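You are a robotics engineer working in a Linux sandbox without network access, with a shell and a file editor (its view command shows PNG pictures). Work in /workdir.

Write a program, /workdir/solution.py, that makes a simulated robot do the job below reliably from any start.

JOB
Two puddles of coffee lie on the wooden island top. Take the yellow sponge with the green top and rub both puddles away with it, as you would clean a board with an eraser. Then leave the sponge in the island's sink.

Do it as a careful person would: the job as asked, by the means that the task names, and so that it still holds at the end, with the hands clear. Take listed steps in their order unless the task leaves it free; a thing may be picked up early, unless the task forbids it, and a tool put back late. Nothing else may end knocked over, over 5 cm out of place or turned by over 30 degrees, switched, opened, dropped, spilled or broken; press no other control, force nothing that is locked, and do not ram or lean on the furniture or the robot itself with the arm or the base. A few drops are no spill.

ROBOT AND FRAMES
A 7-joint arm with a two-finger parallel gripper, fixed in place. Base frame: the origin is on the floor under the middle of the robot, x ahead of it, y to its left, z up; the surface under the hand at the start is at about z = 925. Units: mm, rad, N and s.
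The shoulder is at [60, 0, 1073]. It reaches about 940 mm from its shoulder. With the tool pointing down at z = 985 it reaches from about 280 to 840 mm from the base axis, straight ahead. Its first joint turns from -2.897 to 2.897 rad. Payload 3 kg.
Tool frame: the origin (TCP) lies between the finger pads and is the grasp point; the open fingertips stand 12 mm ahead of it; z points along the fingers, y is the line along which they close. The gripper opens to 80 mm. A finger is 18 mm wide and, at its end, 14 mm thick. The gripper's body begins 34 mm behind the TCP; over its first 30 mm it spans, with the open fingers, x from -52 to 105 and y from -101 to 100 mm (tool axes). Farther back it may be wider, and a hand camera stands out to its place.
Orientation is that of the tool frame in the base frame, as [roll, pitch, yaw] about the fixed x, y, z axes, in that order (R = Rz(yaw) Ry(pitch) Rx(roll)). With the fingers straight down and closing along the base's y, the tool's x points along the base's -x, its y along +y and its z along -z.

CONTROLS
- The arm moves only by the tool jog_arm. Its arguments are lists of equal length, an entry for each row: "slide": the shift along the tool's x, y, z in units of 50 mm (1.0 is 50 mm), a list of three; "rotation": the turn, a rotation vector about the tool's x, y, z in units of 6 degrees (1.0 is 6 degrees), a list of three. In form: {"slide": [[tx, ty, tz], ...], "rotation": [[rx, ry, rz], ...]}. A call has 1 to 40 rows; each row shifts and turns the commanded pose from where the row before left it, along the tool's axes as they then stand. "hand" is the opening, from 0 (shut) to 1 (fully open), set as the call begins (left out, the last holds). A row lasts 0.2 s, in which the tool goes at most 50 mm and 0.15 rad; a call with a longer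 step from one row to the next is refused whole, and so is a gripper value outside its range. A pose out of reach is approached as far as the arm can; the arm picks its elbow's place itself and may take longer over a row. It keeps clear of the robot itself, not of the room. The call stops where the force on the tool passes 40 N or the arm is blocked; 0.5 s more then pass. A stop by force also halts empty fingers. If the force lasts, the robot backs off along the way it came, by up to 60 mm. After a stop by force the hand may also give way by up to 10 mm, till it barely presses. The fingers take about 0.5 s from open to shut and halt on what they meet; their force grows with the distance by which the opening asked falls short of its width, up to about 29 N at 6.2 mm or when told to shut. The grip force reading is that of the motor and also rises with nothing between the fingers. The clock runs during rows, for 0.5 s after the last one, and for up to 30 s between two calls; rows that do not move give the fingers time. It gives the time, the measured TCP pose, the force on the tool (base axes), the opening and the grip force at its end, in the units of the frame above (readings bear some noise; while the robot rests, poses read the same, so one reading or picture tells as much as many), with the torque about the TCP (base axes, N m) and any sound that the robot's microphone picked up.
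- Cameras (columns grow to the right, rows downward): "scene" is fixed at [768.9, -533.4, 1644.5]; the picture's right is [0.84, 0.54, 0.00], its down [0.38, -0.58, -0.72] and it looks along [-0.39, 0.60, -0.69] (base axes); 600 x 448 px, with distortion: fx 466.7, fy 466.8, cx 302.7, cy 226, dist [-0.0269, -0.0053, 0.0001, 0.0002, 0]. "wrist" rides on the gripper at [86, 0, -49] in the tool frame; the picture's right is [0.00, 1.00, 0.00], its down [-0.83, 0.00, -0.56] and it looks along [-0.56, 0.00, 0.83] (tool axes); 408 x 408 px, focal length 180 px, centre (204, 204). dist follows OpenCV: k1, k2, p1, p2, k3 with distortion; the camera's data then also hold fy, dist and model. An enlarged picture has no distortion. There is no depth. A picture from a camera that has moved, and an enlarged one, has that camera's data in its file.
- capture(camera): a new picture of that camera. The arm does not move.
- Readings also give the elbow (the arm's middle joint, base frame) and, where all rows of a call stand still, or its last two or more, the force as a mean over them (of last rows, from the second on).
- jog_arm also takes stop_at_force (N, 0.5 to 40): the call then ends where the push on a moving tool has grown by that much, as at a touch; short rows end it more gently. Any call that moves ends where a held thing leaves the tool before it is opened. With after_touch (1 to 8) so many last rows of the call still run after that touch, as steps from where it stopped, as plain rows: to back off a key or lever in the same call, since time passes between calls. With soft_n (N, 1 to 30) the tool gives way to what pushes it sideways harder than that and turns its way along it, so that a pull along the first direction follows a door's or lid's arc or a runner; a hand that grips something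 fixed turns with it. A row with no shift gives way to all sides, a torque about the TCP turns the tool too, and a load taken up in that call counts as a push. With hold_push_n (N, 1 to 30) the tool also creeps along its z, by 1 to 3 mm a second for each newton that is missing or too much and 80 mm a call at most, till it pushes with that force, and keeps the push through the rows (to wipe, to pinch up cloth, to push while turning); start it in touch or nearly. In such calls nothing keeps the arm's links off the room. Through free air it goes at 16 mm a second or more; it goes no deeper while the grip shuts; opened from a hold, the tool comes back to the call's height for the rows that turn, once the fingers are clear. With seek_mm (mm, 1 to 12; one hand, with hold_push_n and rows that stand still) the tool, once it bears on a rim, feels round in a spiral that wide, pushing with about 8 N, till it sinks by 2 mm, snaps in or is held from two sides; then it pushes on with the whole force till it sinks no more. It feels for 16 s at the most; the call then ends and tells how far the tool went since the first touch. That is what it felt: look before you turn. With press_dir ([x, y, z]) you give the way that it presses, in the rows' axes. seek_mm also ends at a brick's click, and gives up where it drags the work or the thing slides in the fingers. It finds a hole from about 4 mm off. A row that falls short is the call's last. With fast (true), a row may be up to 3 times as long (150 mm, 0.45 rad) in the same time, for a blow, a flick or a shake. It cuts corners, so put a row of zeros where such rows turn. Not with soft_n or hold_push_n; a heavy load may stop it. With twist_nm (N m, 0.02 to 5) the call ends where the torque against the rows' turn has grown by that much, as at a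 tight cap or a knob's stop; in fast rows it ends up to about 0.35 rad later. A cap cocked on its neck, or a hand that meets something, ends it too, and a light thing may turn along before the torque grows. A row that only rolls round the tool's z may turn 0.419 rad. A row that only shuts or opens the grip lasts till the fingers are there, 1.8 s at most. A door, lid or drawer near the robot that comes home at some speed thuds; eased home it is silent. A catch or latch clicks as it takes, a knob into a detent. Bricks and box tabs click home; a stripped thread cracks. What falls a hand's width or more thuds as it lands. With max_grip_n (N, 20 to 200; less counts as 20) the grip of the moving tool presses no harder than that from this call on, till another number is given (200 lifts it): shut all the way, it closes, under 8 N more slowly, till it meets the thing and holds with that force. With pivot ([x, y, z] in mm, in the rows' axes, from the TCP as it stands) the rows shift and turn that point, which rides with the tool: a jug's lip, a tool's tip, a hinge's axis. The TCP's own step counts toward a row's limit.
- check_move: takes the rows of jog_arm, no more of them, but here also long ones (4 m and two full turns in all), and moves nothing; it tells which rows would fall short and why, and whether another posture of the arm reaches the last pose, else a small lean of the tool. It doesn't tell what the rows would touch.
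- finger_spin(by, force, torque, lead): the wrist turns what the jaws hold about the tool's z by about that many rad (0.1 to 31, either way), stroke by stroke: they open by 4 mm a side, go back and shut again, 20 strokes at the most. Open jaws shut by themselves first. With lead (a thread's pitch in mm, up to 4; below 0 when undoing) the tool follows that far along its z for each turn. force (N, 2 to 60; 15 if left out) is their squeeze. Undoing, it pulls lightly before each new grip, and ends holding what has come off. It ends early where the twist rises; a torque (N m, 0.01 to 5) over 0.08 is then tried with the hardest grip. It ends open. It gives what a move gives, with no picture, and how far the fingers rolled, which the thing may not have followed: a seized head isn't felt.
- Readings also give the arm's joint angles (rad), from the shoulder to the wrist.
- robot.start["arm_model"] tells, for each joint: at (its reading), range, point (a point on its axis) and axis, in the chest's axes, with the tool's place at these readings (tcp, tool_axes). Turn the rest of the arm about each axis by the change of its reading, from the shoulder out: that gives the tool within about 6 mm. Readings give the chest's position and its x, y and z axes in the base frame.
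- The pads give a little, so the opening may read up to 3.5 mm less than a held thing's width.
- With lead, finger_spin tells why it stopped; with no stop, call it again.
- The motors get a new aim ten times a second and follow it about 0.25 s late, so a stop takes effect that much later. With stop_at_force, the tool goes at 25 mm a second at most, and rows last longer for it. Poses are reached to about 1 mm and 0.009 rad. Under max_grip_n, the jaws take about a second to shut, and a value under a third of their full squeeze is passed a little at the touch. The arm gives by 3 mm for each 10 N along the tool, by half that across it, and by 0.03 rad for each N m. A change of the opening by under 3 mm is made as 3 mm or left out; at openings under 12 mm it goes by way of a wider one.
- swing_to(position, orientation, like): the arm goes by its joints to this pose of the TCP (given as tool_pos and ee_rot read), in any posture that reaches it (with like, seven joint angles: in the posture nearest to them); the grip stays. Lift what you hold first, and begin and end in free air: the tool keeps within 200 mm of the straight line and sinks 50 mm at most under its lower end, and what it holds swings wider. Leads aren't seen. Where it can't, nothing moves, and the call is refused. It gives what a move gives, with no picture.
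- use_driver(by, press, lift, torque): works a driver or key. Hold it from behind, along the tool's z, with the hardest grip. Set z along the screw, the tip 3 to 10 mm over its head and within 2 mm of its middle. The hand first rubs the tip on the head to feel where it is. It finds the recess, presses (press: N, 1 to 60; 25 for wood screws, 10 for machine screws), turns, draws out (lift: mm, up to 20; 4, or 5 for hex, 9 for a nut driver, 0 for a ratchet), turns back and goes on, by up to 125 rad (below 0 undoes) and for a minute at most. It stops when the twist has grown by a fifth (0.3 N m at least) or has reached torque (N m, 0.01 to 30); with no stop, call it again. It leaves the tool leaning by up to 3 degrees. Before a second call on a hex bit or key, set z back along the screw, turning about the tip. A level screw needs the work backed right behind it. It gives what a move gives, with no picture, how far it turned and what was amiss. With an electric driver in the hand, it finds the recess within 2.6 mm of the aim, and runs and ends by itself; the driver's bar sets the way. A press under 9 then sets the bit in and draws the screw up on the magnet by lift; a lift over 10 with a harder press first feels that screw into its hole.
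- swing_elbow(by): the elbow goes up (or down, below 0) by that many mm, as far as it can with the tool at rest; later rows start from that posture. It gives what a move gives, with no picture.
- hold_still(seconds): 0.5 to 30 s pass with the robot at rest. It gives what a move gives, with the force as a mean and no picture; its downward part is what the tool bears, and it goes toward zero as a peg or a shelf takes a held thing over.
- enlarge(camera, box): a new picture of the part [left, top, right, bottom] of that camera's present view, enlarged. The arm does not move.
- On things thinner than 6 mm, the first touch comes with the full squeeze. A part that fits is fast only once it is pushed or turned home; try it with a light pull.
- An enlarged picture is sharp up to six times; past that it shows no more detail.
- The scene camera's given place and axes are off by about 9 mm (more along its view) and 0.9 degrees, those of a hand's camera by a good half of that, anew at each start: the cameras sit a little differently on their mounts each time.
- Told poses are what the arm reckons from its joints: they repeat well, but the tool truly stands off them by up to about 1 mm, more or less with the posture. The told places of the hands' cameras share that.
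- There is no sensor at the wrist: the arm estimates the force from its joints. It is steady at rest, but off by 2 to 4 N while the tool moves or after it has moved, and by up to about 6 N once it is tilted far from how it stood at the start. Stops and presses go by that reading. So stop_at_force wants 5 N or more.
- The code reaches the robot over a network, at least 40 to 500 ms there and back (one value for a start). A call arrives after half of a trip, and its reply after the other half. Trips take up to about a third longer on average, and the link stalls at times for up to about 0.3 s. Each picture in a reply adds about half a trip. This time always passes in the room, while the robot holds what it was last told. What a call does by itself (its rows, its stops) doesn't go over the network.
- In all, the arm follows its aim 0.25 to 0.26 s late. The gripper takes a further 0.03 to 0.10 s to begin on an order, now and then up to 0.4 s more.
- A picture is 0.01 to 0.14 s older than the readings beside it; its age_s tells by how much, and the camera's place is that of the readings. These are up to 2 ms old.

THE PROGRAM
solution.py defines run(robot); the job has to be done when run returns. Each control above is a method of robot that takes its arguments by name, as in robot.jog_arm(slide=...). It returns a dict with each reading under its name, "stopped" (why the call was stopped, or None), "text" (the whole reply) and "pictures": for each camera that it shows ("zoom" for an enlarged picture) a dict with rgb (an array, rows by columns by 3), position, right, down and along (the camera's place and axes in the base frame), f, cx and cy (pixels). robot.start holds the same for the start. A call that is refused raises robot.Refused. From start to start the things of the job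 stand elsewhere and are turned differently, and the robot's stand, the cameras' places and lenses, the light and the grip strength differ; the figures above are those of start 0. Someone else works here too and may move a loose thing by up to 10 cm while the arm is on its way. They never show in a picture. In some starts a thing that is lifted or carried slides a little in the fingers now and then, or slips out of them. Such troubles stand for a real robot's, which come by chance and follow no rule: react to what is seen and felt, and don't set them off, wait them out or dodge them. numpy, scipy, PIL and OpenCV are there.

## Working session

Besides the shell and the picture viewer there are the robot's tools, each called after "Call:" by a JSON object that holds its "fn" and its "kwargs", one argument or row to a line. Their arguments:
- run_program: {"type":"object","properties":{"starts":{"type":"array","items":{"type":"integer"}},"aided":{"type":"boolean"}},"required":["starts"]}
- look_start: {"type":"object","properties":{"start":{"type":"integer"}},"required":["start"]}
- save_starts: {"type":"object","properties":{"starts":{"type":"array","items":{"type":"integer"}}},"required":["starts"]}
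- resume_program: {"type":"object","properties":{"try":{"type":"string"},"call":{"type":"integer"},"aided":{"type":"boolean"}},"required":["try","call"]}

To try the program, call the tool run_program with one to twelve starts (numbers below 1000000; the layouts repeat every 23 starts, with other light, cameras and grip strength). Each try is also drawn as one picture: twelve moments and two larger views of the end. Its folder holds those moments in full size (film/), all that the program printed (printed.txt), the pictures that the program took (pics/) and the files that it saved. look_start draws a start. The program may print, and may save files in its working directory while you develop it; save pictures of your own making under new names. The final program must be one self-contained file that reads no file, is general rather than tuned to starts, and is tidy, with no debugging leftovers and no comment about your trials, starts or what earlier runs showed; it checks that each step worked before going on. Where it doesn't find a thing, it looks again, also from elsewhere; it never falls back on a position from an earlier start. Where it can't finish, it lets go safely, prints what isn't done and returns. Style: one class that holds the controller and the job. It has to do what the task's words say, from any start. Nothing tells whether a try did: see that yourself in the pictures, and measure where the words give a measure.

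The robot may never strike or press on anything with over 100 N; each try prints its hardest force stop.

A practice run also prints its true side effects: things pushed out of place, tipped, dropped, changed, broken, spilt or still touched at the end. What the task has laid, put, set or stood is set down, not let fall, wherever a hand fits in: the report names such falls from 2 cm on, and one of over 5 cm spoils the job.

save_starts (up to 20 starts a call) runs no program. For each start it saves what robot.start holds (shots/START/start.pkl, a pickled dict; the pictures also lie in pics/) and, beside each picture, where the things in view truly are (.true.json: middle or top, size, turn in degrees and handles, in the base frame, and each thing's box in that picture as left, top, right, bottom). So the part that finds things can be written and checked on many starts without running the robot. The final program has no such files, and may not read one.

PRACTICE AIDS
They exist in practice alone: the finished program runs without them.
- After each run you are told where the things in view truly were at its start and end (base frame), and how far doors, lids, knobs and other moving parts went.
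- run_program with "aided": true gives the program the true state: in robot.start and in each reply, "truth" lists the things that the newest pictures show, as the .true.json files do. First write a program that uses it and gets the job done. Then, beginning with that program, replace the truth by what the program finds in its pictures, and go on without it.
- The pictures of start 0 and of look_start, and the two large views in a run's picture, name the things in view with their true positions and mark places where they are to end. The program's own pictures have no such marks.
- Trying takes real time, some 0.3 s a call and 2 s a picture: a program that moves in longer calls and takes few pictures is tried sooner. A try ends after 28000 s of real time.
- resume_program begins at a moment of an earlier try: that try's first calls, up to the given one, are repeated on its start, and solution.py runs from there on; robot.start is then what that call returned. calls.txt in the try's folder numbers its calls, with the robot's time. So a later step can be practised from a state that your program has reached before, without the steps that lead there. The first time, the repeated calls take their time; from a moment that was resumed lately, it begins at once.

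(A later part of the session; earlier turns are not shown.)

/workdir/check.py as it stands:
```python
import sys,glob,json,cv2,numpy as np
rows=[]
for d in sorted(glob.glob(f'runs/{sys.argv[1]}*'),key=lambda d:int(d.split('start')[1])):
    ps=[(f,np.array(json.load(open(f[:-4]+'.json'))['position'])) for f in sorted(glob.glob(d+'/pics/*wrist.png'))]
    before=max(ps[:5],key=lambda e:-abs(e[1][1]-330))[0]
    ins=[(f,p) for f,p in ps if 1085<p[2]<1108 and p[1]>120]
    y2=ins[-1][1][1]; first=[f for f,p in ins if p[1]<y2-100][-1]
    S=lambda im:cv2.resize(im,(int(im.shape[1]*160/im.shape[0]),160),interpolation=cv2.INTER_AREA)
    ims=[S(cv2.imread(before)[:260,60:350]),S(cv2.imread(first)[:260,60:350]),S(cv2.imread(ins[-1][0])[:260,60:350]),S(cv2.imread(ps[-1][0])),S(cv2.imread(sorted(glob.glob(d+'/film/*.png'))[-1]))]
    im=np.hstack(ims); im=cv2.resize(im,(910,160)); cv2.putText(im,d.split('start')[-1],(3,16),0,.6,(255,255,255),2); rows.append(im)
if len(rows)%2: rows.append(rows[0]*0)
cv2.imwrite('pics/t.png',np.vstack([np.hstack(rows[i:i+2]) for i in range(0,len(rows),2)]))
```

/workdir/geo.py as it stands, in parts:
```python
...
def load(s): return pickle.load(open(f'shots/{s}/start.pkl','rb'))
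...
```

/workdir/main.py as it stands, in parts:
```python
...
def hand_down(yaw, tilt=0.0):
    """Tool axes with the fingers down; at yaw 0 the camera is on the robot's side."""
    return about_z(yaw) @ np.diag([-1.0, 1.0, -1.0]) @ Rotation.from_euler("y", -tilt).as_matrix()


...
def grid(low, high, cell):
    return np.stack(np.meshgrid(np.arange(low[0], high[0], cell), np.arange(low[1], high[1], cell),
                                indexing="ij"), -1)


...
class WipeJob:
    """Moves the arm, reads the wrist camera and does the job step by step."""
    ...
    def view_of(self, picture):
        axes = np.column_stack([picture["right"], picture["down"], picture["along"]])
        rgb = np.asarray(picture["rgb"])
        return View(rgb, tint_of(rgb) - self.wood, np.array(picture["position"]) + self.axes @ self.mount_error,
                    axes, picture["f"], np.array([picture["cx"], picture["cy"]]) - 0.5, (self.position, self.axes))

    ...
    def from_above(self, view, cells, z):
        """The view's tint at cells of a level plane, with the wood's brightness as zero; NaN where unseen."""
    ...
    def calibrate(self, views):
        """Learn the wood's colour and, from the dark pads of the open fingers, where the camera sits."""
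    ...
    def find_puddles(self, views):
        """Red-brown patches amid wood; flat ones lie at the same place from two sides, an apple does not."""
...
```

View /workdir/pics/t.png

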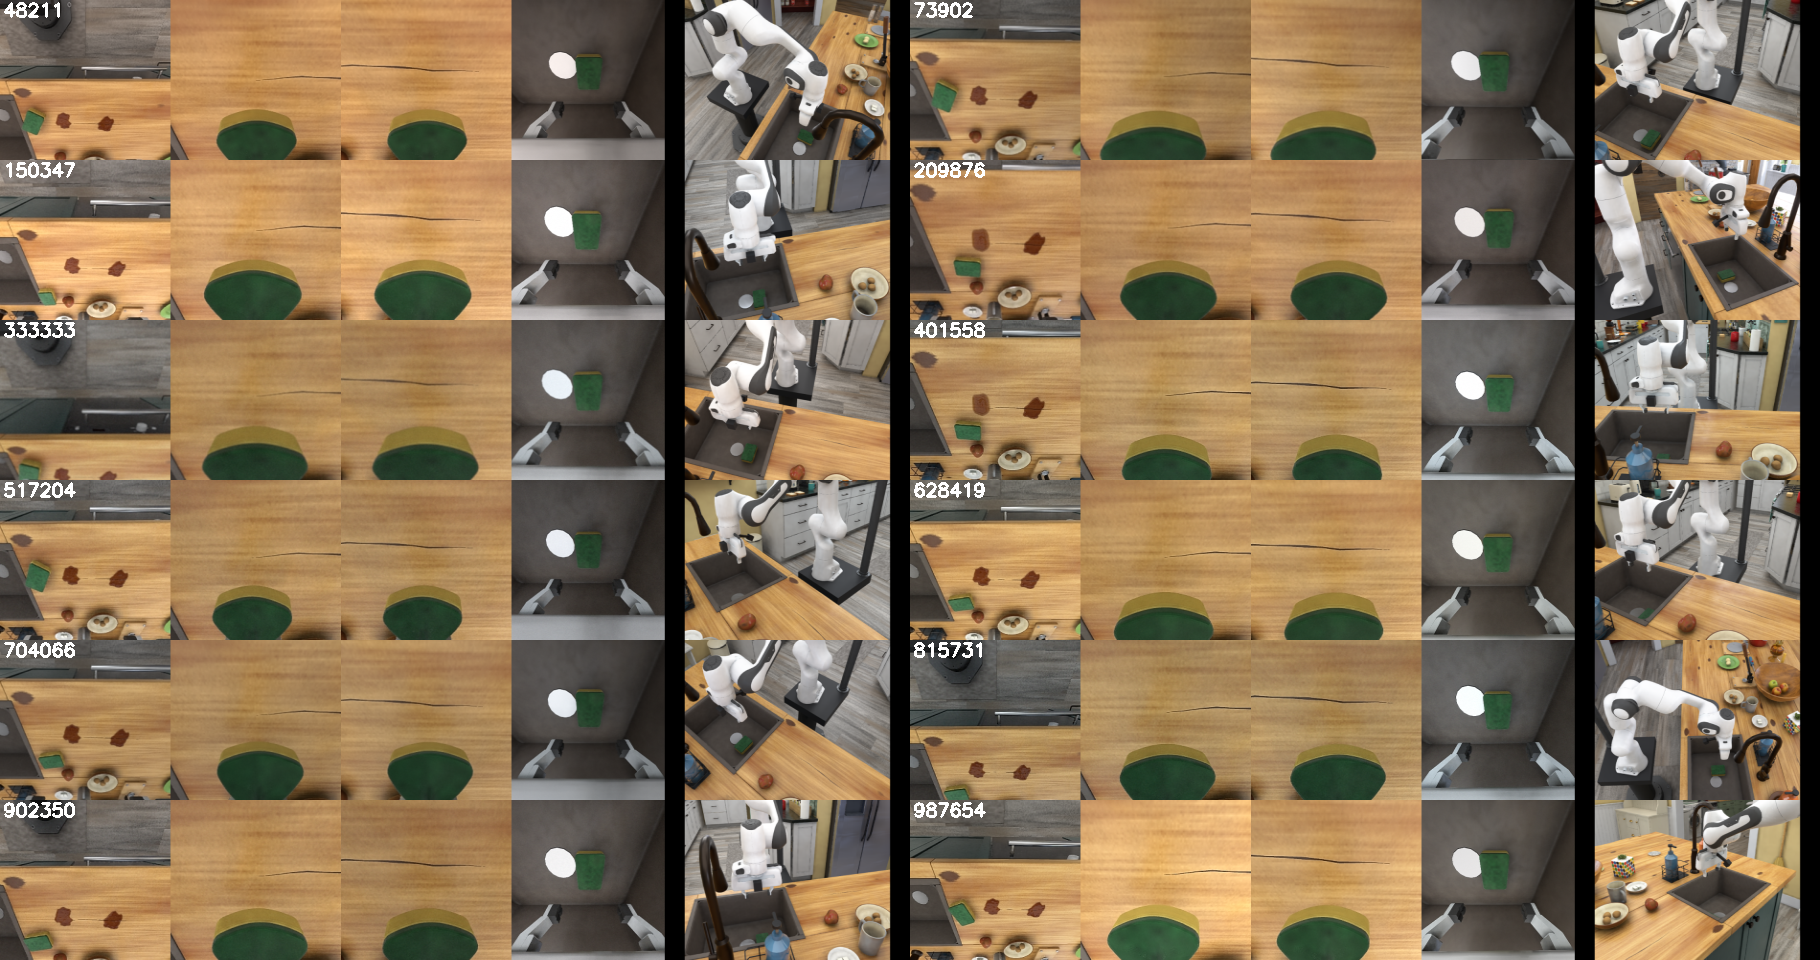

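Call:
{"fn": "run_program", "kwargs": {
  "starts": [230000,253002,276004,299005,322006,345007,368009,391010,414012,437015,460020,483022]
}}

```text
start 230000: the program ran to its end; ended at 232 s after 89 calls; force stops 0; side effects: none; picture: runs/013_start230000/film.png
truly, at the start (base frame, mm): sponge middle [503.0, 144.0, 941.0]; island sink top [558.0, -155.0, 741.0], turned 0.0 degrees; island tap middle [797.0, -250.0, 1026.0], turned to -0.0 degrees (shut 0.0, open 60.0); hand soap dispenser pump middle [836.0, -50.0, 1121.0], slid to -0.0 (shut 0.0, open 13.0)
truly, at the end (base frame, mm): sponge middle [566.0, -76.0, 757.0]; island sink top [558.0, -155.0, 741.0], turned 0.0 degrees; hand soap dispenser pump middle [836.0, -50.0, 1121.0], slid to -0.0 (shut 0.0, open 13.0); hand soap dispenser middle [845.0, -50.0, 1009.0], turned 0.0 degrees; island tap middle [797.0, -250.0, 1026.0], turned to -0.0 degrees (shut 0.0, open 60.0); wire caddy middle [845.0, -77.0, 964.0], turned 0.0 degrees; spoilt apple middle [679.0, 215.0, 946.0], turned 0.0 degrees; dishwasher tablet middle [880.0, 160.0, 938.0], turned 0.0 degrees; dishwasher tablet dish middle [880.0, 170.0, 937.0], turned 0.0 degrees; dishwasher tablet middle [880.0, 180.0, 938.0], turned 0.0 degrees; dish soap dispenser pump middle [871.0, -380.0, 1122.0], slid to -0.0 (shut 0.0, open 13.0); dish soap dispenser middle [880.0, -380.0, 1010.0], turned 0.0 degrees
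truly, parts that move: island tap turns from 0 (shut) to 60 (open) degrees: -0 at the start, -0 to -0 on the way, -0 at the end; hand soap dispenser pump slides from 0 (shut) to 13 (open) mm: -0 at the start, -0 to -0 on the way, -0 at the end; nutcracker lever turns from 0 (shut) to 70 (open) degrees: 0 at the start, 0 to 0 on the way, 0 at the end; dish soap dispenser pump slides from 0 (shut) to 13 (open) mm: -0 at the start, -0 to -0 on the way, -0 at the end
Both puddles are rubbed away and the sponge lies in the sink.

start 253002: the program ran to its end; ended at 222 s after 89 calls; force stops 0; side effects: none; picture: runs/013_start253002/film.png
truly, at the start (base frame, mm): sponge middle [628.0, 260.0, 941.0]; island sink top [608.0, -205.0, 741.0], turned 0.0 degrees; spoilt apple middle [729.0, 165.0, 946.0], turned 0.0 degrees
truly, at the end (base frame, mm): sponge middle [618.0, -132.0, 757.0]; island sink top [608.0, -205.0, 741.0], turned 0.0 degrees; hand soap dispenser pump middle [886.0, -100.0, 1121.0], slid to -0.0 (shut 0.0, open 13.0); island tap middle [847.0, -300.0, 1026.0], turned to -0.0 degrees (shut 0.0, open 60.0); hand soap dispenser middle [895.0, -100.0, 1009.0], turned 0.0 degrees; wire caddy middle [895.0, -127.0, 964.0], turned 0.0 degrees; spoilt apple middle [729.0, 165.0, 946.0], turned 0.0 degrees; dishwasher tablet middle [930.0, 110.0, 938.0], turned 0.0 degrees; dishwasher tablet dish middle [930.0, 120.0, 937.0], turned 0.0 degrees; dishwasher tablet middle [930.0, 130.0, 938.0], turned 0.0 degrees; dish soap dispenser middle [930.0, -430.0, 1010.0], turned 0.0 degrees; soap saucer middle [930.0, -430.0, 937.0], turned 0.0 degrees
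truly, parts that move: nutcracker lever turns from 0 (shut) to 70 (open) degrees: 0 at the start, 0 to 0 on the way, 0 at the end; hand soap dispenser pump slides from 0 (shut) to 13 (open) mm: -0 at the start, -0 to -0 on the way, -0 at the end; island tap turns from 0 (shut) to 60 (open) degrees: -0 at the start, -0 to -0 on the way, -0 at the end
Both puddles are rubbed away and the sponge lies in the sink.

start 276004: the program ran to its end; ended at 214 s after 89 calls; force stops 0; side effects: none; picture: runs/013_start276004/film.png
truly, at the start (base frame, mm): sponge middle [633.0, 114.0, 941.0]; island sink top [608.0, -205.0, 741.0], turned 0.0 degrees
truly, at the end (base frame, mm): sponge middle [627.0, -127.0, 757.0]; island sink top [608.0, -205.0, 741.0], turned 0.0 degrees; hand soap dispenser pump middle [886.0, -100.0, 1121.0], slid to -0.0 (shut 0.0, open 13.0); hand soap dispenser middle [895.0, -100.0, 1009.0], turned 0.0 degrees; island tap middle [847.0, -300.0, 1026.0], turned to -0.0 degrees (shut 0.0, open 60.0); wire caddy middle [895.0, -127.0, 964.0], turned 0.0 degrees; spoilt apple middle [729.0, 165.0, 946.0], turned 0.0 degrees; dishwasher tablet middle [930.0, 110.0, 938.0], turned 0.0 degrees; dishwasher tablet dish middle [930.0, 120.0, 937.0], turned 0.0 degrees; dishwasher tablet middle [930.0, 130.0, 938.0], turned 0.0 degrees; dish soap dispenser pump middle [921.0, -430.0, 1122.0], slid to -0.0 (shut 0.0, open 13.0); dish soap dispenser middle [930.0, -430.0, 1010.0], turned 0.0 degrees; soap saucer middle [930.0, -430.0, 937.0], turned 0.0 degrees
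truly, parts that move: hand soap dispenser pump slides from 0 (shut) to 13 (open) mm: -0 at the start, -0 to -0 on the way, -0 at the end; nutcracker lever turns from 0 (shut) to 70 (open) degrees: 0 at the start, 0 to 0 on the way, 0 at the end; island tap turns from 0 (shut) to 60 (open) degrees: -0 at the start, -0 to -0 on the way, -0 at the end; dish soap dispenser pump slides from 0 (shut) to 13 (open) mm: -0 at the start, -0 to -0 on the way, -0 at the end
Both puddles are rubbed away and the sponge lies in the sink.

start 299005: the program ran to its end; ended at 213 s after 89 calls; force stops 0; side effects: none; picture: runs/013_start299005/film.png
truly, at the start (base frame, mm): sponge middle [622.0, 135.0, 941.0]; island sink top [608.0, -155.0, 741.0], turned 0.0 degrees
truly, at the end (base frame, mm): sponge middle [617.0, -76.0, 757.0]; island sink top [608.0, -155.0, 741.0], turned 0.0 degrees; hand soap dispenser pump middle [886.0, -50.0, 1121.0], slid to -0.0 (shut 0.0, open 13.0); hand soap dispenser middle [895.0, -50.0, 1009.0], turned 0.0 degrees; island tap middle [847.0, -250.0, 1026.0], turned to -0.0 degrees (shut 0.0, open 60.0); wire caddy middle [895.0, -77.0, 964.0], turned 0.0 degrees; spoilt apple middle [729.0, 215.0, 946.0], turned 0.0 degrees; dishwasher tablet dish middle [930.0, 170.0, 937.0], turned 0.0 degrees; dish soap dispenser middle [930.0, -380.0, 1010.0], turned 0.0 degrees; soap saucer middle [930.0, -380.0, 937.0], turned 0.0 degrees
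truly, parts that move: hand soap dispenser pump slides from 0 (shut) to 13 (open) mm: -0 at the start, -0 to -0 on the way, -0 at the end; island tap turns from 0 (shut) to 60 (open) degrees: -0 at the start, -0 to -0 on the way, -0 at the end; nutcracker lever turns from 0 (shut) to 70 (open) degrees: 0 at the start, 0 to 0 on the way, 0 at the end
Both puddles are rubbed away and the sponge lies in the sink.

start 322006: the program ran to its end; ended at 220 s after 89 calls; force stops 0; side effects: none; picture: runs/013_start322006/film.png
truly, at the start (base frame, mm): sponge middle [635.0, 238.0, 941.0]; island sink top [608.0, -105.0, 741.0], turned 0.0 degrees
truly, at the end (base frame, mm): sponge middle [616.0, -21.0, 757.0]; island sink top [608.0, -105.0, 741.0], turned 0.0 degrees; hand soap dispenser pump middle [886.0, 0.0, 1121.0], slid to -0.0 (shut 0.0, open 13.0); hand soap dispenser middle [895.0, 0.0, 1009.0], turned 0.0 degrees; island tap middle [847.0, -200.0, 1026.0], turned to -0.0 degrees (shut 0.0, open 60.0); wire caddy middle [895.0, -27.0, 964.0], turned 0.0 degrees; spoilt apple middle [729.0, 265.0, 946.0], turned 0.0 degrees; dishwasher tablet middle [930.0, 210.0, 938.0], turned 0.0 degrees; dishwasher tablet dish middle [930.0, 220.0, 937.0], turned 0.0 degrees; dishwasher tablet middle [930.0, 230.0, 938.0], turned 0.0 degrees; dish soap dispenser middle [930.0, -330.0, 1010.0], turned 0.0 degrees
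truly, parts that move: hand soap dispenser pump slides from 0 (shut) to 13 (open) mm: -0 at the start, -0 to -0 on the way, -0 at the end; nutcracker lever turns from 0 (shut) to 70 (open) degrees: 0 at the start, 0 to 0 on the way, 0 at the end; island tap turns from 0 (shut) to 60 (open) degrees: -0 at the start, -0 to -0 on the way, -0 at the end
Both puddles are rubbed away and the sponge lies in the sink.

start 345007: the program ran to its end; ended at 221 s after 89 calls; force stops 0; side effects: none; picture: runs/013_start345007/film.png
truly, at the start (base frame, mm): sponge middle [624.0, 177.0, 941.0]; island sink top [608.0, -105.0, 741.0], turned 0.0 degrees; spoilt apple middle [729.0, 265.0, 946.0], turned 0.0 degrees
truly, at the end (base frame, mm): sponge middle [618.0, -35.0, 757.0]; island sink top [608.0, -105.0, 741.0], turned 0.0 degrees; hand soap dispenser pump middle [886.0, 0.0, 1121.0], slid to -0.0 (shut 0.0, open 13.0); island tap middle [847.0, -200.0, 1026.0], turned to -0.0 degrees (shut 0.0, open 60.0); hand soap dispenser middle [895.0, 0.0, 1009.0], turned 0.0 degrees; wire caddy middle [895.0, -27.0, 964.0], turned 0.0 degrees; spoilt apple middle [729.0, 265.0, 946.0], turned 0.0 degrees; dishwasher tablet middle [930.0, 210.0, 938.0], turned 0.0 degrees; dishwasher tablet dish middle [930.0, 220.0, 937.0], turned 0.0 degrees; dishwasher tablet middle [930.0, 230.0, 938.0], turned 0.0 degrees; soap saucer middle [930.0, -330.0, 937.0], turned 0.0 degrees
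truly, parts that move: hand soap dispenser pump slides from 0 (shut) to 13 (open) mm: -0 at the start, -0 to -0 on the way, -0 at the end; island tap turns from 0 (shut) to 60 (open) degrees: -0 at the start, -0 to -0 on the way, -0 at the end; nutcracker lever turns from 0 (shut) to 70 (open) degrees: 0 at the start, 0 to 0 on the way, 0 at the end
Both puddles are rubbed away and the sponge lies in the sink.

start 368009: the program ran to its end; ended at 217 s after 89 calls; force stops 0; side effects: none; picture: runs/013_start368009/film.png
truly, at the start (base frame, mm): sponge middle [557.0, 144.0, 941.0]; island sink top [658.0, -155.0, 741.0], turned 0.0 degrees
truly, at the end (base frame, mm): sponge middle [670.0, -79.0, 757.0]; island sink top [658.0, -155.0, 741.0], turned 0.0 degrees; hand soap dispenser middle [945.0, -50.0, 1009.0], turned 0.0 degrees; island tap middle [897.0, -250.0, 1026.0], turned to -0.0 degrees (shut 0.0, open 60.0); wire caddy middle [945.0, -77.0, 964.0], turned 0.0 degrees; spoilt apple middle [779.0, 215.0, 946.0], turned 0.0 degrees; dishwasher tablet dish middle [980.0, 170.0, 937.0], turned 0.0 degrees; dish soap dispenser middle [980.0, -380.0, 1010.0], turned 0.0 degrees; soap saucer middle [980.0, -380.0, 937.0], turned 0.0 degrees
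truly, parts that move: hand soap dispenser pump slides from 0 (shut) to 13 (open) mm: -0 at the start, -0 to -0 on the way, -0 at the end; nutcracker lever turns from 0 (shut) to 70 (open) degrees: 0 at the start, 0 to 0 on the way, 0 at the end; island tap turns from 0 (shut) to 60 (open) degrees: -0 at the start, -0 to -0 on the way, -0 at the end
Both puddles are rubbed away and the sponge lies in the sink.

start 391010: the program ran to its end; ended at 241 s after 110 calls; force stops 0; side effects: none; picture: runs/013_start391010/film.png
truly, at the start (base frame, mm): sponge middle [571.0, 225.0, 941.0]; island sink top [558.0, -105.0, 741.0], turned 0.0 degrees; spoilt apple middle [679.0, 265.0, 946.0], turned 0.0 degrees; walnut middle [729.0, 412.0, 946.0], turned -90.0 degrees; walnut middle [716.0, 463.0, 946.0], turned -82.0 degrees; nut dish middle [730.0, 440.0, 946.0], turned -90.0 degrees; walnut middle [745.0, 448.0, 945.0], turned -91.0 degrees
truly, at the end (base frame, mm): sponge middle [570.0, -31.0, 757.0]; island sink top [558.0, -105.0, 741.0], turned 0.0 degrees; hand soap dispenser pump middle [836.0, 0.0, 1121.0], slid to -0.0 (shut 0.0, open 13.0); hand soap dispenser middle [845.0, 0.0, 1009.0], turned 0.0 degrees; island tap middle [797.0, -200.0, 1026.0], turned to -0.0 degrees (shut 0.0, open 60.0); wire caddy middle [845.0, -27.0, 964.0], turned 0.0 degrees; spoilt apple middle [679.0, 265.0, 946.0], turned 0.0 degrees; dishwasher tablet middle [880.0, 210.0, 938.0], turned 0.0 degrees; dishwasher tablet dish middle [880.0, 220.0, 937.0], turned 0.0 degrees; dish soap dispenser middle [880.0, -330.0, 1010.0], turned 0.0 degrees; soap saucer middle [880.0, -330.0, 937.0], turned 0.0 degrees
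truly, parts that move: hand soap dispenser pump slides from 0 (shut) to 13 (open) mm: -0 at the start, -0 to -0 on the way, -0 at the end; island tap turns from 0 (shut) to 60 (open) degrees: -0 at the start, -0 to -0 on the way, -0 at the end; nutcracker lever turns from 0 (shut) to 70 (open) degrees: 0 at the start, 0 to 0 on the way, 0 at the end
Taking the sponge anew: the sponge slipped out of the fingers.
Both puddles are rubbed away and the sponge lies in the sink.

start 414012: the program ran to its end; ended at 220 s after 89 calls; force stops 0; side effects: none; picture: runs/013_start414012/film.png
truly, at the start (base frame, mm): sponge middle [393.0, 151.0, 941.0]; island sink top [558.0, -155.0, 741.0], turned 0.0 degrees
truly, at the end (base frame, mm): sponge middle [576.0, -87.0, 757.0]; island sink top [558.0, -155.0, 741.0], turned 0.0 degrees; hand soap dispenser pump middle [836.0, -50.0, 1121.0], slid to -0.0 (shut 0.0, open 13.0); hand soap dispenser middle [845.0, -50.0, 1009.0], turned 0.0 degrees; island tap middle [797.0, -250.0, 1026.0], turned to -0.0 degrees (shut 0.0, open 60.0); wire caddy middle [845.0, -77.0, 964.0], turned 0.0 degrees; spoilt apple middle [679.0, 215.0, 946.0], turned 0.0 degrees; dishwasher tablet middle [880.0, 160.0, 938.0], turned 0.0 degrees; dishwasher tablet dish middle [880.0, 170.0, 937.0], turned 0.0 degrees; dishwasher tablet middle [880.0, 180.0, 938.0], turned 0.0 degrees; dish soap dispenser middle [880.0, -380.0, 1010.0], turned 0.0 degrees; soap saucer middle [880.0, -380.0, 937.0], turned 0.0 degrees
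truly, parts that move: hand soap dispenser pump slides from 0 (shut) to 13 (open) mm: -0 at the start, -0 to -0 on the way, -0 at the end; island tap turns from 0 (shut) to 60 (open) degrees: -0 at the start, -0 to -0 on the way, -0 at the end; nutcracker lever turns from 0 (shut) to 70 (open) degrees: 0 at the start, 0 to 0 on the way, 0 at the end
Both puddles are rubbed away and the sponge lies in the sink.

start 437015: the program ran to its end; ended at 214 s after 89 calls; force stops 0; side effects: none; picture: runs/013_start437015/film.png
truly, at the start (base frame, mm): sponge middle [795.0, 66.0, 941.0]; island sink top [658.0, -205.0, 741.0], turned 0.0 degrees
truly, at the end (base frame, mm): sponge middle [673.0, -140.0, 757.0]; island sink top [658.0, -205.0, 741.0], turned 0.0 degrees; island tap middle [897.0, -300.0, 1026.0], turned to -0.0 degrees (shut 0.0, open 60.0); hand soap dispenser pump middle [936.0, -100.0, 1121.0], slid to -0.0 (shut 0.0, open 13.0); hand soap dispenser middle [945.0, -100.0, 1009.0], turned 0.0 degrees; wire caddy middle [945.0, -127.0, 964.0], turned 0.0 degrees; spoilt apple middle [779.0, 165.0, 946.0], turned 0.0 degrees; dishwasher tablet middle [980.0, 110.0, 938.0], turned 0.0 degrees; dishwasher tablet dish middle [980.0, 120.0, 937.0], turned 0.0 degrees; dishwasher tablet middle [980.0, 130.0, 938.0], turned 0.0 degrees; dish soap dispenser middle [980.0, -430.0, 1010.0], turned 0.0 degrees; soap saucer middle [980.0, -430.0, 937.0], turned 0.0 degrees
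truly, parts that move: hand soap dispenser pump slides from 0 (shut) to 13 (open) mm: -0 at the start, -0 to -0 on the way, -0 at the end; island tap turns from 0 (shut) to 60 (open) degrees: -0 at the start, -0 to -0 on the way, -0 at the end; nutcracker lever turns from 0 (shut) to 70 (open) degrees: 0 at the start, 0 to 0 on the way, 0 at the end
Both puddles are rubbed away and the sponge lies in the sink.

start 460020: the program ran to its end; ended at 256 s after 89 calls; force stops 0; side effects: none; picture: runs/013_start460020/film.png
truly, at the start (base frame, mm): sponge middle [557.0, 190.0, 941.0]; island sink top [558.0, -105.0, 741.0], turned 0.0 degrees; spoilt apple middle [679.0, 265.0, 946.0], turned 0.0 degrees
truly, at the end (base frame, mm): sponge middle [570.0, -31.0, 757.0]; island sink top [558.0, -105.0, 741.0], turned 0.0 degrees; hand soap dispenser pump middle [836.0, 0.0, 1121.0], slid to -0.0 (shut 0.0, open 13.0); hand soap dispenser middle [845.0, 0.0, 1009.0], turned 0.0 degrees; island tap middle [797.0, -200.0, 1026.0], turned to -0.0 degrees (shut 0.0, open 60.0); wire caddy middle [845.0, -27.0, 964.0], turned 0.0 degrees; spoilt apple middle [679.0, 265.0, 946.0], turned 0.0 degrees; dishwasher tablet dish middle [880.0, 220.0, 937.0], turned 0.0 degrees; dish soap dispenser middle [880.0, -330.0, 1010.0], turned 0.0 degrees; soap saucer middle [880.0, -330.0, 937.0], turned 0.0 degrees
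truly, parts that move: hand soap dispenser pump slides from 0 (shut) to 13 (open) mm: -0 at the start, -0 to -0 on the way, -0 at the end; island tap turns from 0 (shut) to 60 (open) degrees: -0 at the start, -0 to -0 on the way, -0 at the end; nutcracker lever turns from 0 (shut) to 70 (open) degrees: 0 at the start, 0 to 0 on the way, 0 at the end
Both puddles are rubbed away and the sponge lies in the sink.

start 483022: the program ran to its end; ended at 222 s after 88 calls; force stops 0; side effects: none; picture: runs/013_start483022/film.png
truly, at the start (base frame, mm): sponge middle [674.0, 116.0, 941.0]; island sink top [558.0, -155.0, 741.0], turned 0.0 degrees; spoilt apple middle [679.0, 215.0, 946.0], turned 0.0 degrees
truly, at the end (base frame, mm): sponge middle [571.0, -78.0, 757.0]; island sink top [558.0, -155.0, 741.0], turned 0.0 degrees; hand soap dispenser pump middle [836.0, -50.0, 1121.0], slid to -0.0 (shut 0.0, open 13.0); hand soap dispenser middle [845.0, -50.0, 1009.0], turned 0.0 degrees; island tap middle [797.0, -250.0, 1026.0], turned to -0.0 degrees (shut 0.0, open 60.0); wire caddy middle [845.0, -77.0, 964.0], turned 0.0 degrees; spoilt apple middle [679.0, 215.0, 946.0], turned 0.0 degrees; dishwasher tablet dish middle [880.0, 170.0, 937.0], turned 0.0 degrees; dish soap dispenser middle [880.0, -380.0, 1010.0], turned 0.0 degrees; soap saucer middle [880.0, -380.0, 937.0], turned 0.0 degrees
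truly, parts that move: hand soap dispenser pump slides from 0 (shut) to 13 (open) mm: -0 at the start, -0 to -0 on the way, -0 at the end; island tap turns from 0 (shut) to 60 (open) degrees: -0 at the start, -0 to -0 on the way, -0 at the end; nutcracker lever turns from 0 (shut) to 70 (open) degrees: 0 at the start, 0 to 0 on the way, 0 at the end
Both puddles are rubbed away and the sponge lies in the sink.
```

```bash
cd /workdir && python check.py 013; cmp main.py solution.py && cmp solution.py runs/013_start391010/solution.py && cmp solution.py runs/012_start48211/solution.py && echo same; python - <<'EOF'
import cv2,glob,json,numpy as np
rows=[]
for d in ('runs/012_start48211','runs/013_start391010'):
    ps=sorted(glob.glob(d+'/pics/*wrist.png'))
    print(d,[(f.split('/')[-1][:3],round(json.load(open(f[:-4]+'.json'))['position'][2])) for f in ps])
    rows.append(np.hstack([cv2.resize(cv2.imread(f),(180,180),interpolation=cv2.INTER_AREA) for f in ps[4:14]]))
cv2.imwrite('pics/slips.png',np.vstack(rows))
EOF
```

```text
same
runs/012_start48211 [('000', 1296), ('002', 1271), ('004', 1270), ('007', 1272), ('010', 1272), ('012', 1129), ('015', 1052), ('020', 1000), ('035', 1174), ('038', 1129), ('040', 1051), ('045', 1000), ('065', 1094), ('080', 1093), ('093', 1094), ('106', 1094), ('118', 1094), ('131', 1094), ('140', 920)]
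runs/013_start391010 [('000', 1285), ('002', 1271), ('004', 1271), ('007', 1272), ('009', 1272), ('012', 1128), ('014', 1051), ('019', 1000), ('038', 1094), ('049', 1174), ('051', 1129), ('054', 1050), ('059', 1000), ('077', 1094), ('090', 1094), ('103', 1094), ('115', 1093), ('128', 1094), ('137', 920)]
```

View /workdir/pics/t.png

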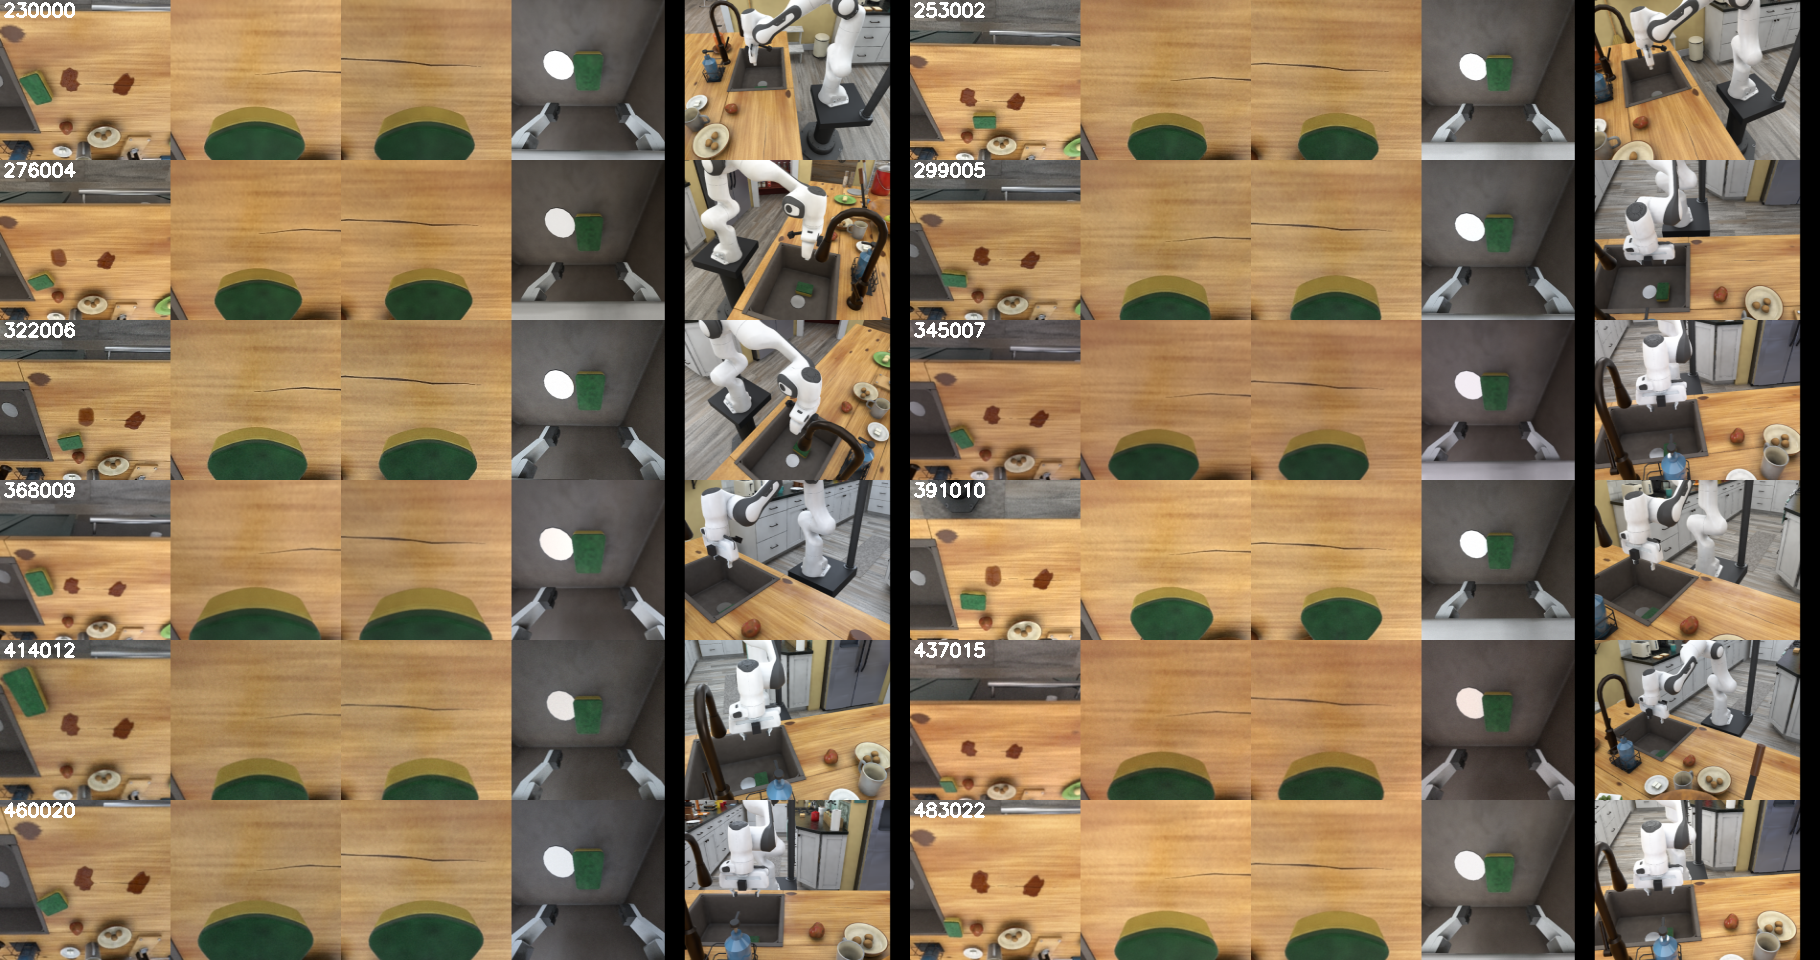

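View /workdir/pics/slips.png

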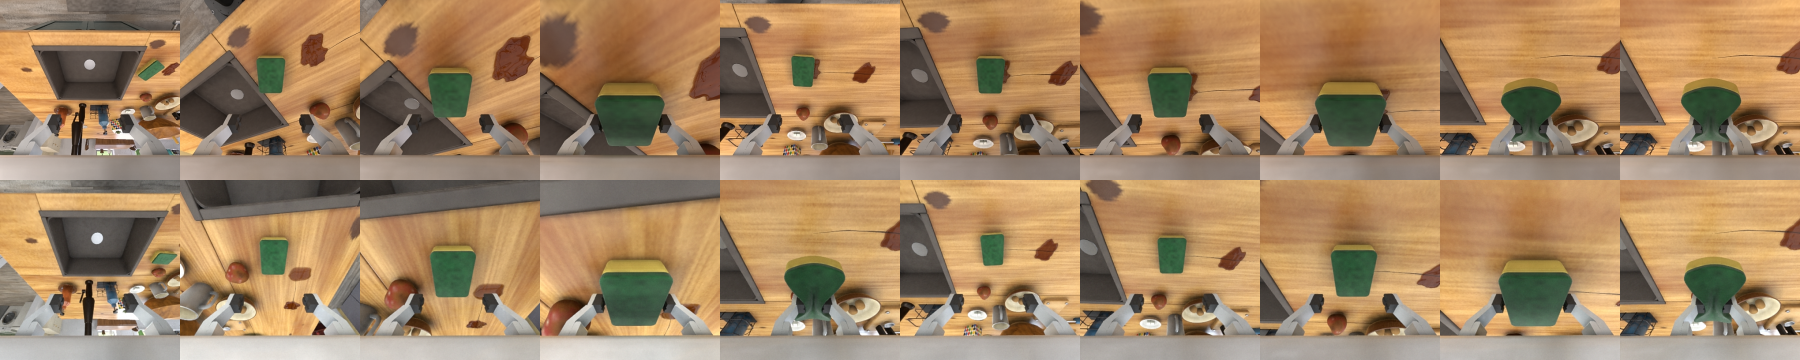

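```bash
cd /workdir && python - <<'EOF'
import glob,json,cv2,numpy as np,solution as S
from scipy.spatial.transform import Rotation
class R: start={'tool_pos':[0,0,0],'ee_rot':[0,0,0]}
out=[]
for d in sorted(glob.glob('runs/01[123]*')+glob.glob('runs/008*')):
    s=int(d.split('start')[1]); J=S.WipeJob(R); views=[]
    for f in sorted(glob.glob(d+'/pics/*wrist.png'))[1:5]:
        j=json.load(open(f[:-4]+'.json')); j['rgb']=cv2.imread(f)[...,::-1].copy()
        A=S.hand_down(0.0,0.2); J.reading={'tool_pos':np.array(j['position'])-A@[86,0,-49],'ee_rot':Rotation.from_matrix(A).as_euler('xyz')}
        views.append(J.view_of(j))
    views=J.calibrate(views); J.top=924.
    P=sorted(J.find_puddles(views),key=lambda p:p.low[1]); r=[]
    for p in P:
        m=(p.low+p.high)/2; c=S.grid(m-14,m+14,2.)
        t=np.array([np.median(J.from_above(v,c,J.top).reshape(-1,3),0) for v in views]); t=t[np.isfinite(t[:,0])]
        r.append((np.sort(t[:,0])[-2].round(2),np.sort(t[:,2])[1].round(2),len(t),(p.high-p.low).astype(int).tolist()))
    out.append((r[0][0],s,s%23,len(P),r))
for o in sorted(out)[:9]+sorted(out)[-2:]: print(o[1:4],[(float(a),float(b),c,e) for a,b,c,e in o[4]])
print(len(out),'all two:',all(o[3]==2 for o in out),'weakest darkness',max(x[1] for o in out for x in o[4]))
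EOF
```

```text
(78, 9, 2) [(0.25999999046325684, 4.090000152587891, 4, [76, 64]), (0.23999999463558197, 4.050000190734863, 3, [74, 64])]
(80, 11, 2) [(0.25999999046325684, 4.210000038146973, 4, [72, 60]), (0.23000000417232513, 4.25, 3, [72, 64])]
(100, 8, 2) [(0.25999999046325684, 4.21999979019165, 3, [72, 60]), (0.2199999988079071, 4.269999980926514, 3, [72, 64])]
(108, 16, 2) [(0.25999999046325684, 4.349999904632568, 4, [70, 58]), (0.25, 4.349999904632568, 3, [70, 60])]
(1000, 11, 2) [(0.25999999046325684, 4.170000076293945, 4, [74, 64]), (0.2199999988079071, 4.190000057220459, 3, [74, 64])]
(111, 19, 2) [(0.27000001072883606, 4.21999979019165, 4, [74, 64]), (0.23999999463558197, 4.179999828338623, 3, [74, 66])]
(150347, 19, 2) [(0.27000001072883606, 4.28000020980835, 4, [74, 62]), (0.20000000298023224, 4.369999885559082, 3, [74, 64])]
(437015, 15, 2) [(0.27000001072883606, 4.210000038146973, 4, [72, 60]), (0.25999999046325684, 4.210000038146973, 3, [72, 62])]
(109, 17, 2) [(0.2800000011920929, 4.25, 4, [74, 64]), (0.25999999046325684, 4.130000114440918, 3, [74, 66])]
(83, 14, 2) [(0.44999998807907104, 4.130000114440918, 4, [74, 62]), (0.30000001192092896, 4.289999961853027, 3, [76, 66])]
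(110, 18, 2) [(0.44999998807907104, 4.03000020980835, 4, [74, 64]), (0.33000001311302185, 4.139999866485596, 3, [74, 66])]
48 all two: True weakest darkness 4.41
```

```bash
cd /workdir && python - <<'EOF'
import glob,json,cv2,numpy as np,solution as S
from scipy.spatial.transform import Rotation
class R: start={'tool_pos':[0,0,0],'ee_rot':[0,0,0]}
out=[]
for d in sorted(glob.glob('runs/01[123]*')+glob.glob('runs/008*')):
    s=int(d.split('start')[1]); J=S.WipeJob(R); views=[]
    for f in sorted(glob.glob(d+'/pics/*wrist.png'))[1:5]:
        j=json.load(open(f[:-4]+'.json')); j['rgb']=cv2.imread(f)[...,::-1].copy()
        A=S.hand_down(0.0,0.2); J.reading={'tool_pos':np.array(j['position'])-A@[86,0,-49],'ee_rot':Rotation.from_matrix(A).as_euler('xyz')}
        views.append(J.view_of(j))
    views=J.calibrate(views); J.top=924.; cells=S.grid((250,-500),(900,800),2.); T=[J.from_above(v,cells,J.top) for v in views]
    for p in J.find_puddles(views):
        m=(np.abs(cells-(p.low+p.high)/2)<14).all(-1); t=np.array([np.median(x[m],0) for x in T]); t=t[np.isfinite(t[:,0])]
        out.append((round(float(np.sort(t[:,2])[1]),2),s,s%23,(p.high-p.low).astype(int).tolist()))
print(sorted(out)[-6:]); print('smallest',sorted(out,key=lambda o:o[3][0]*o[3][1])[:4])
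EOF
rm -rf __pycache__; cmp main.py solution.py && echo final-in-place
```

```text
[(-0.77, 100, 8, [72, 64]), (-0.77, 987654, 11, [74, 64]), (-0.76, 100, 8, [72, 60]), (-0.75, 80, 11, [72, 64]), (-0.75, 987654, 11, [74, 64]), (-0.74, 368009, 9, [70, 62])]
smallest [(-0.88, 73, 4, [68, 52]), (-0.8, 75, 6, [70, 52]), (-0.93, 209876, 1, [70, 52]), (-0.88, 70, 1, [70, 54])]
final-in-place
```

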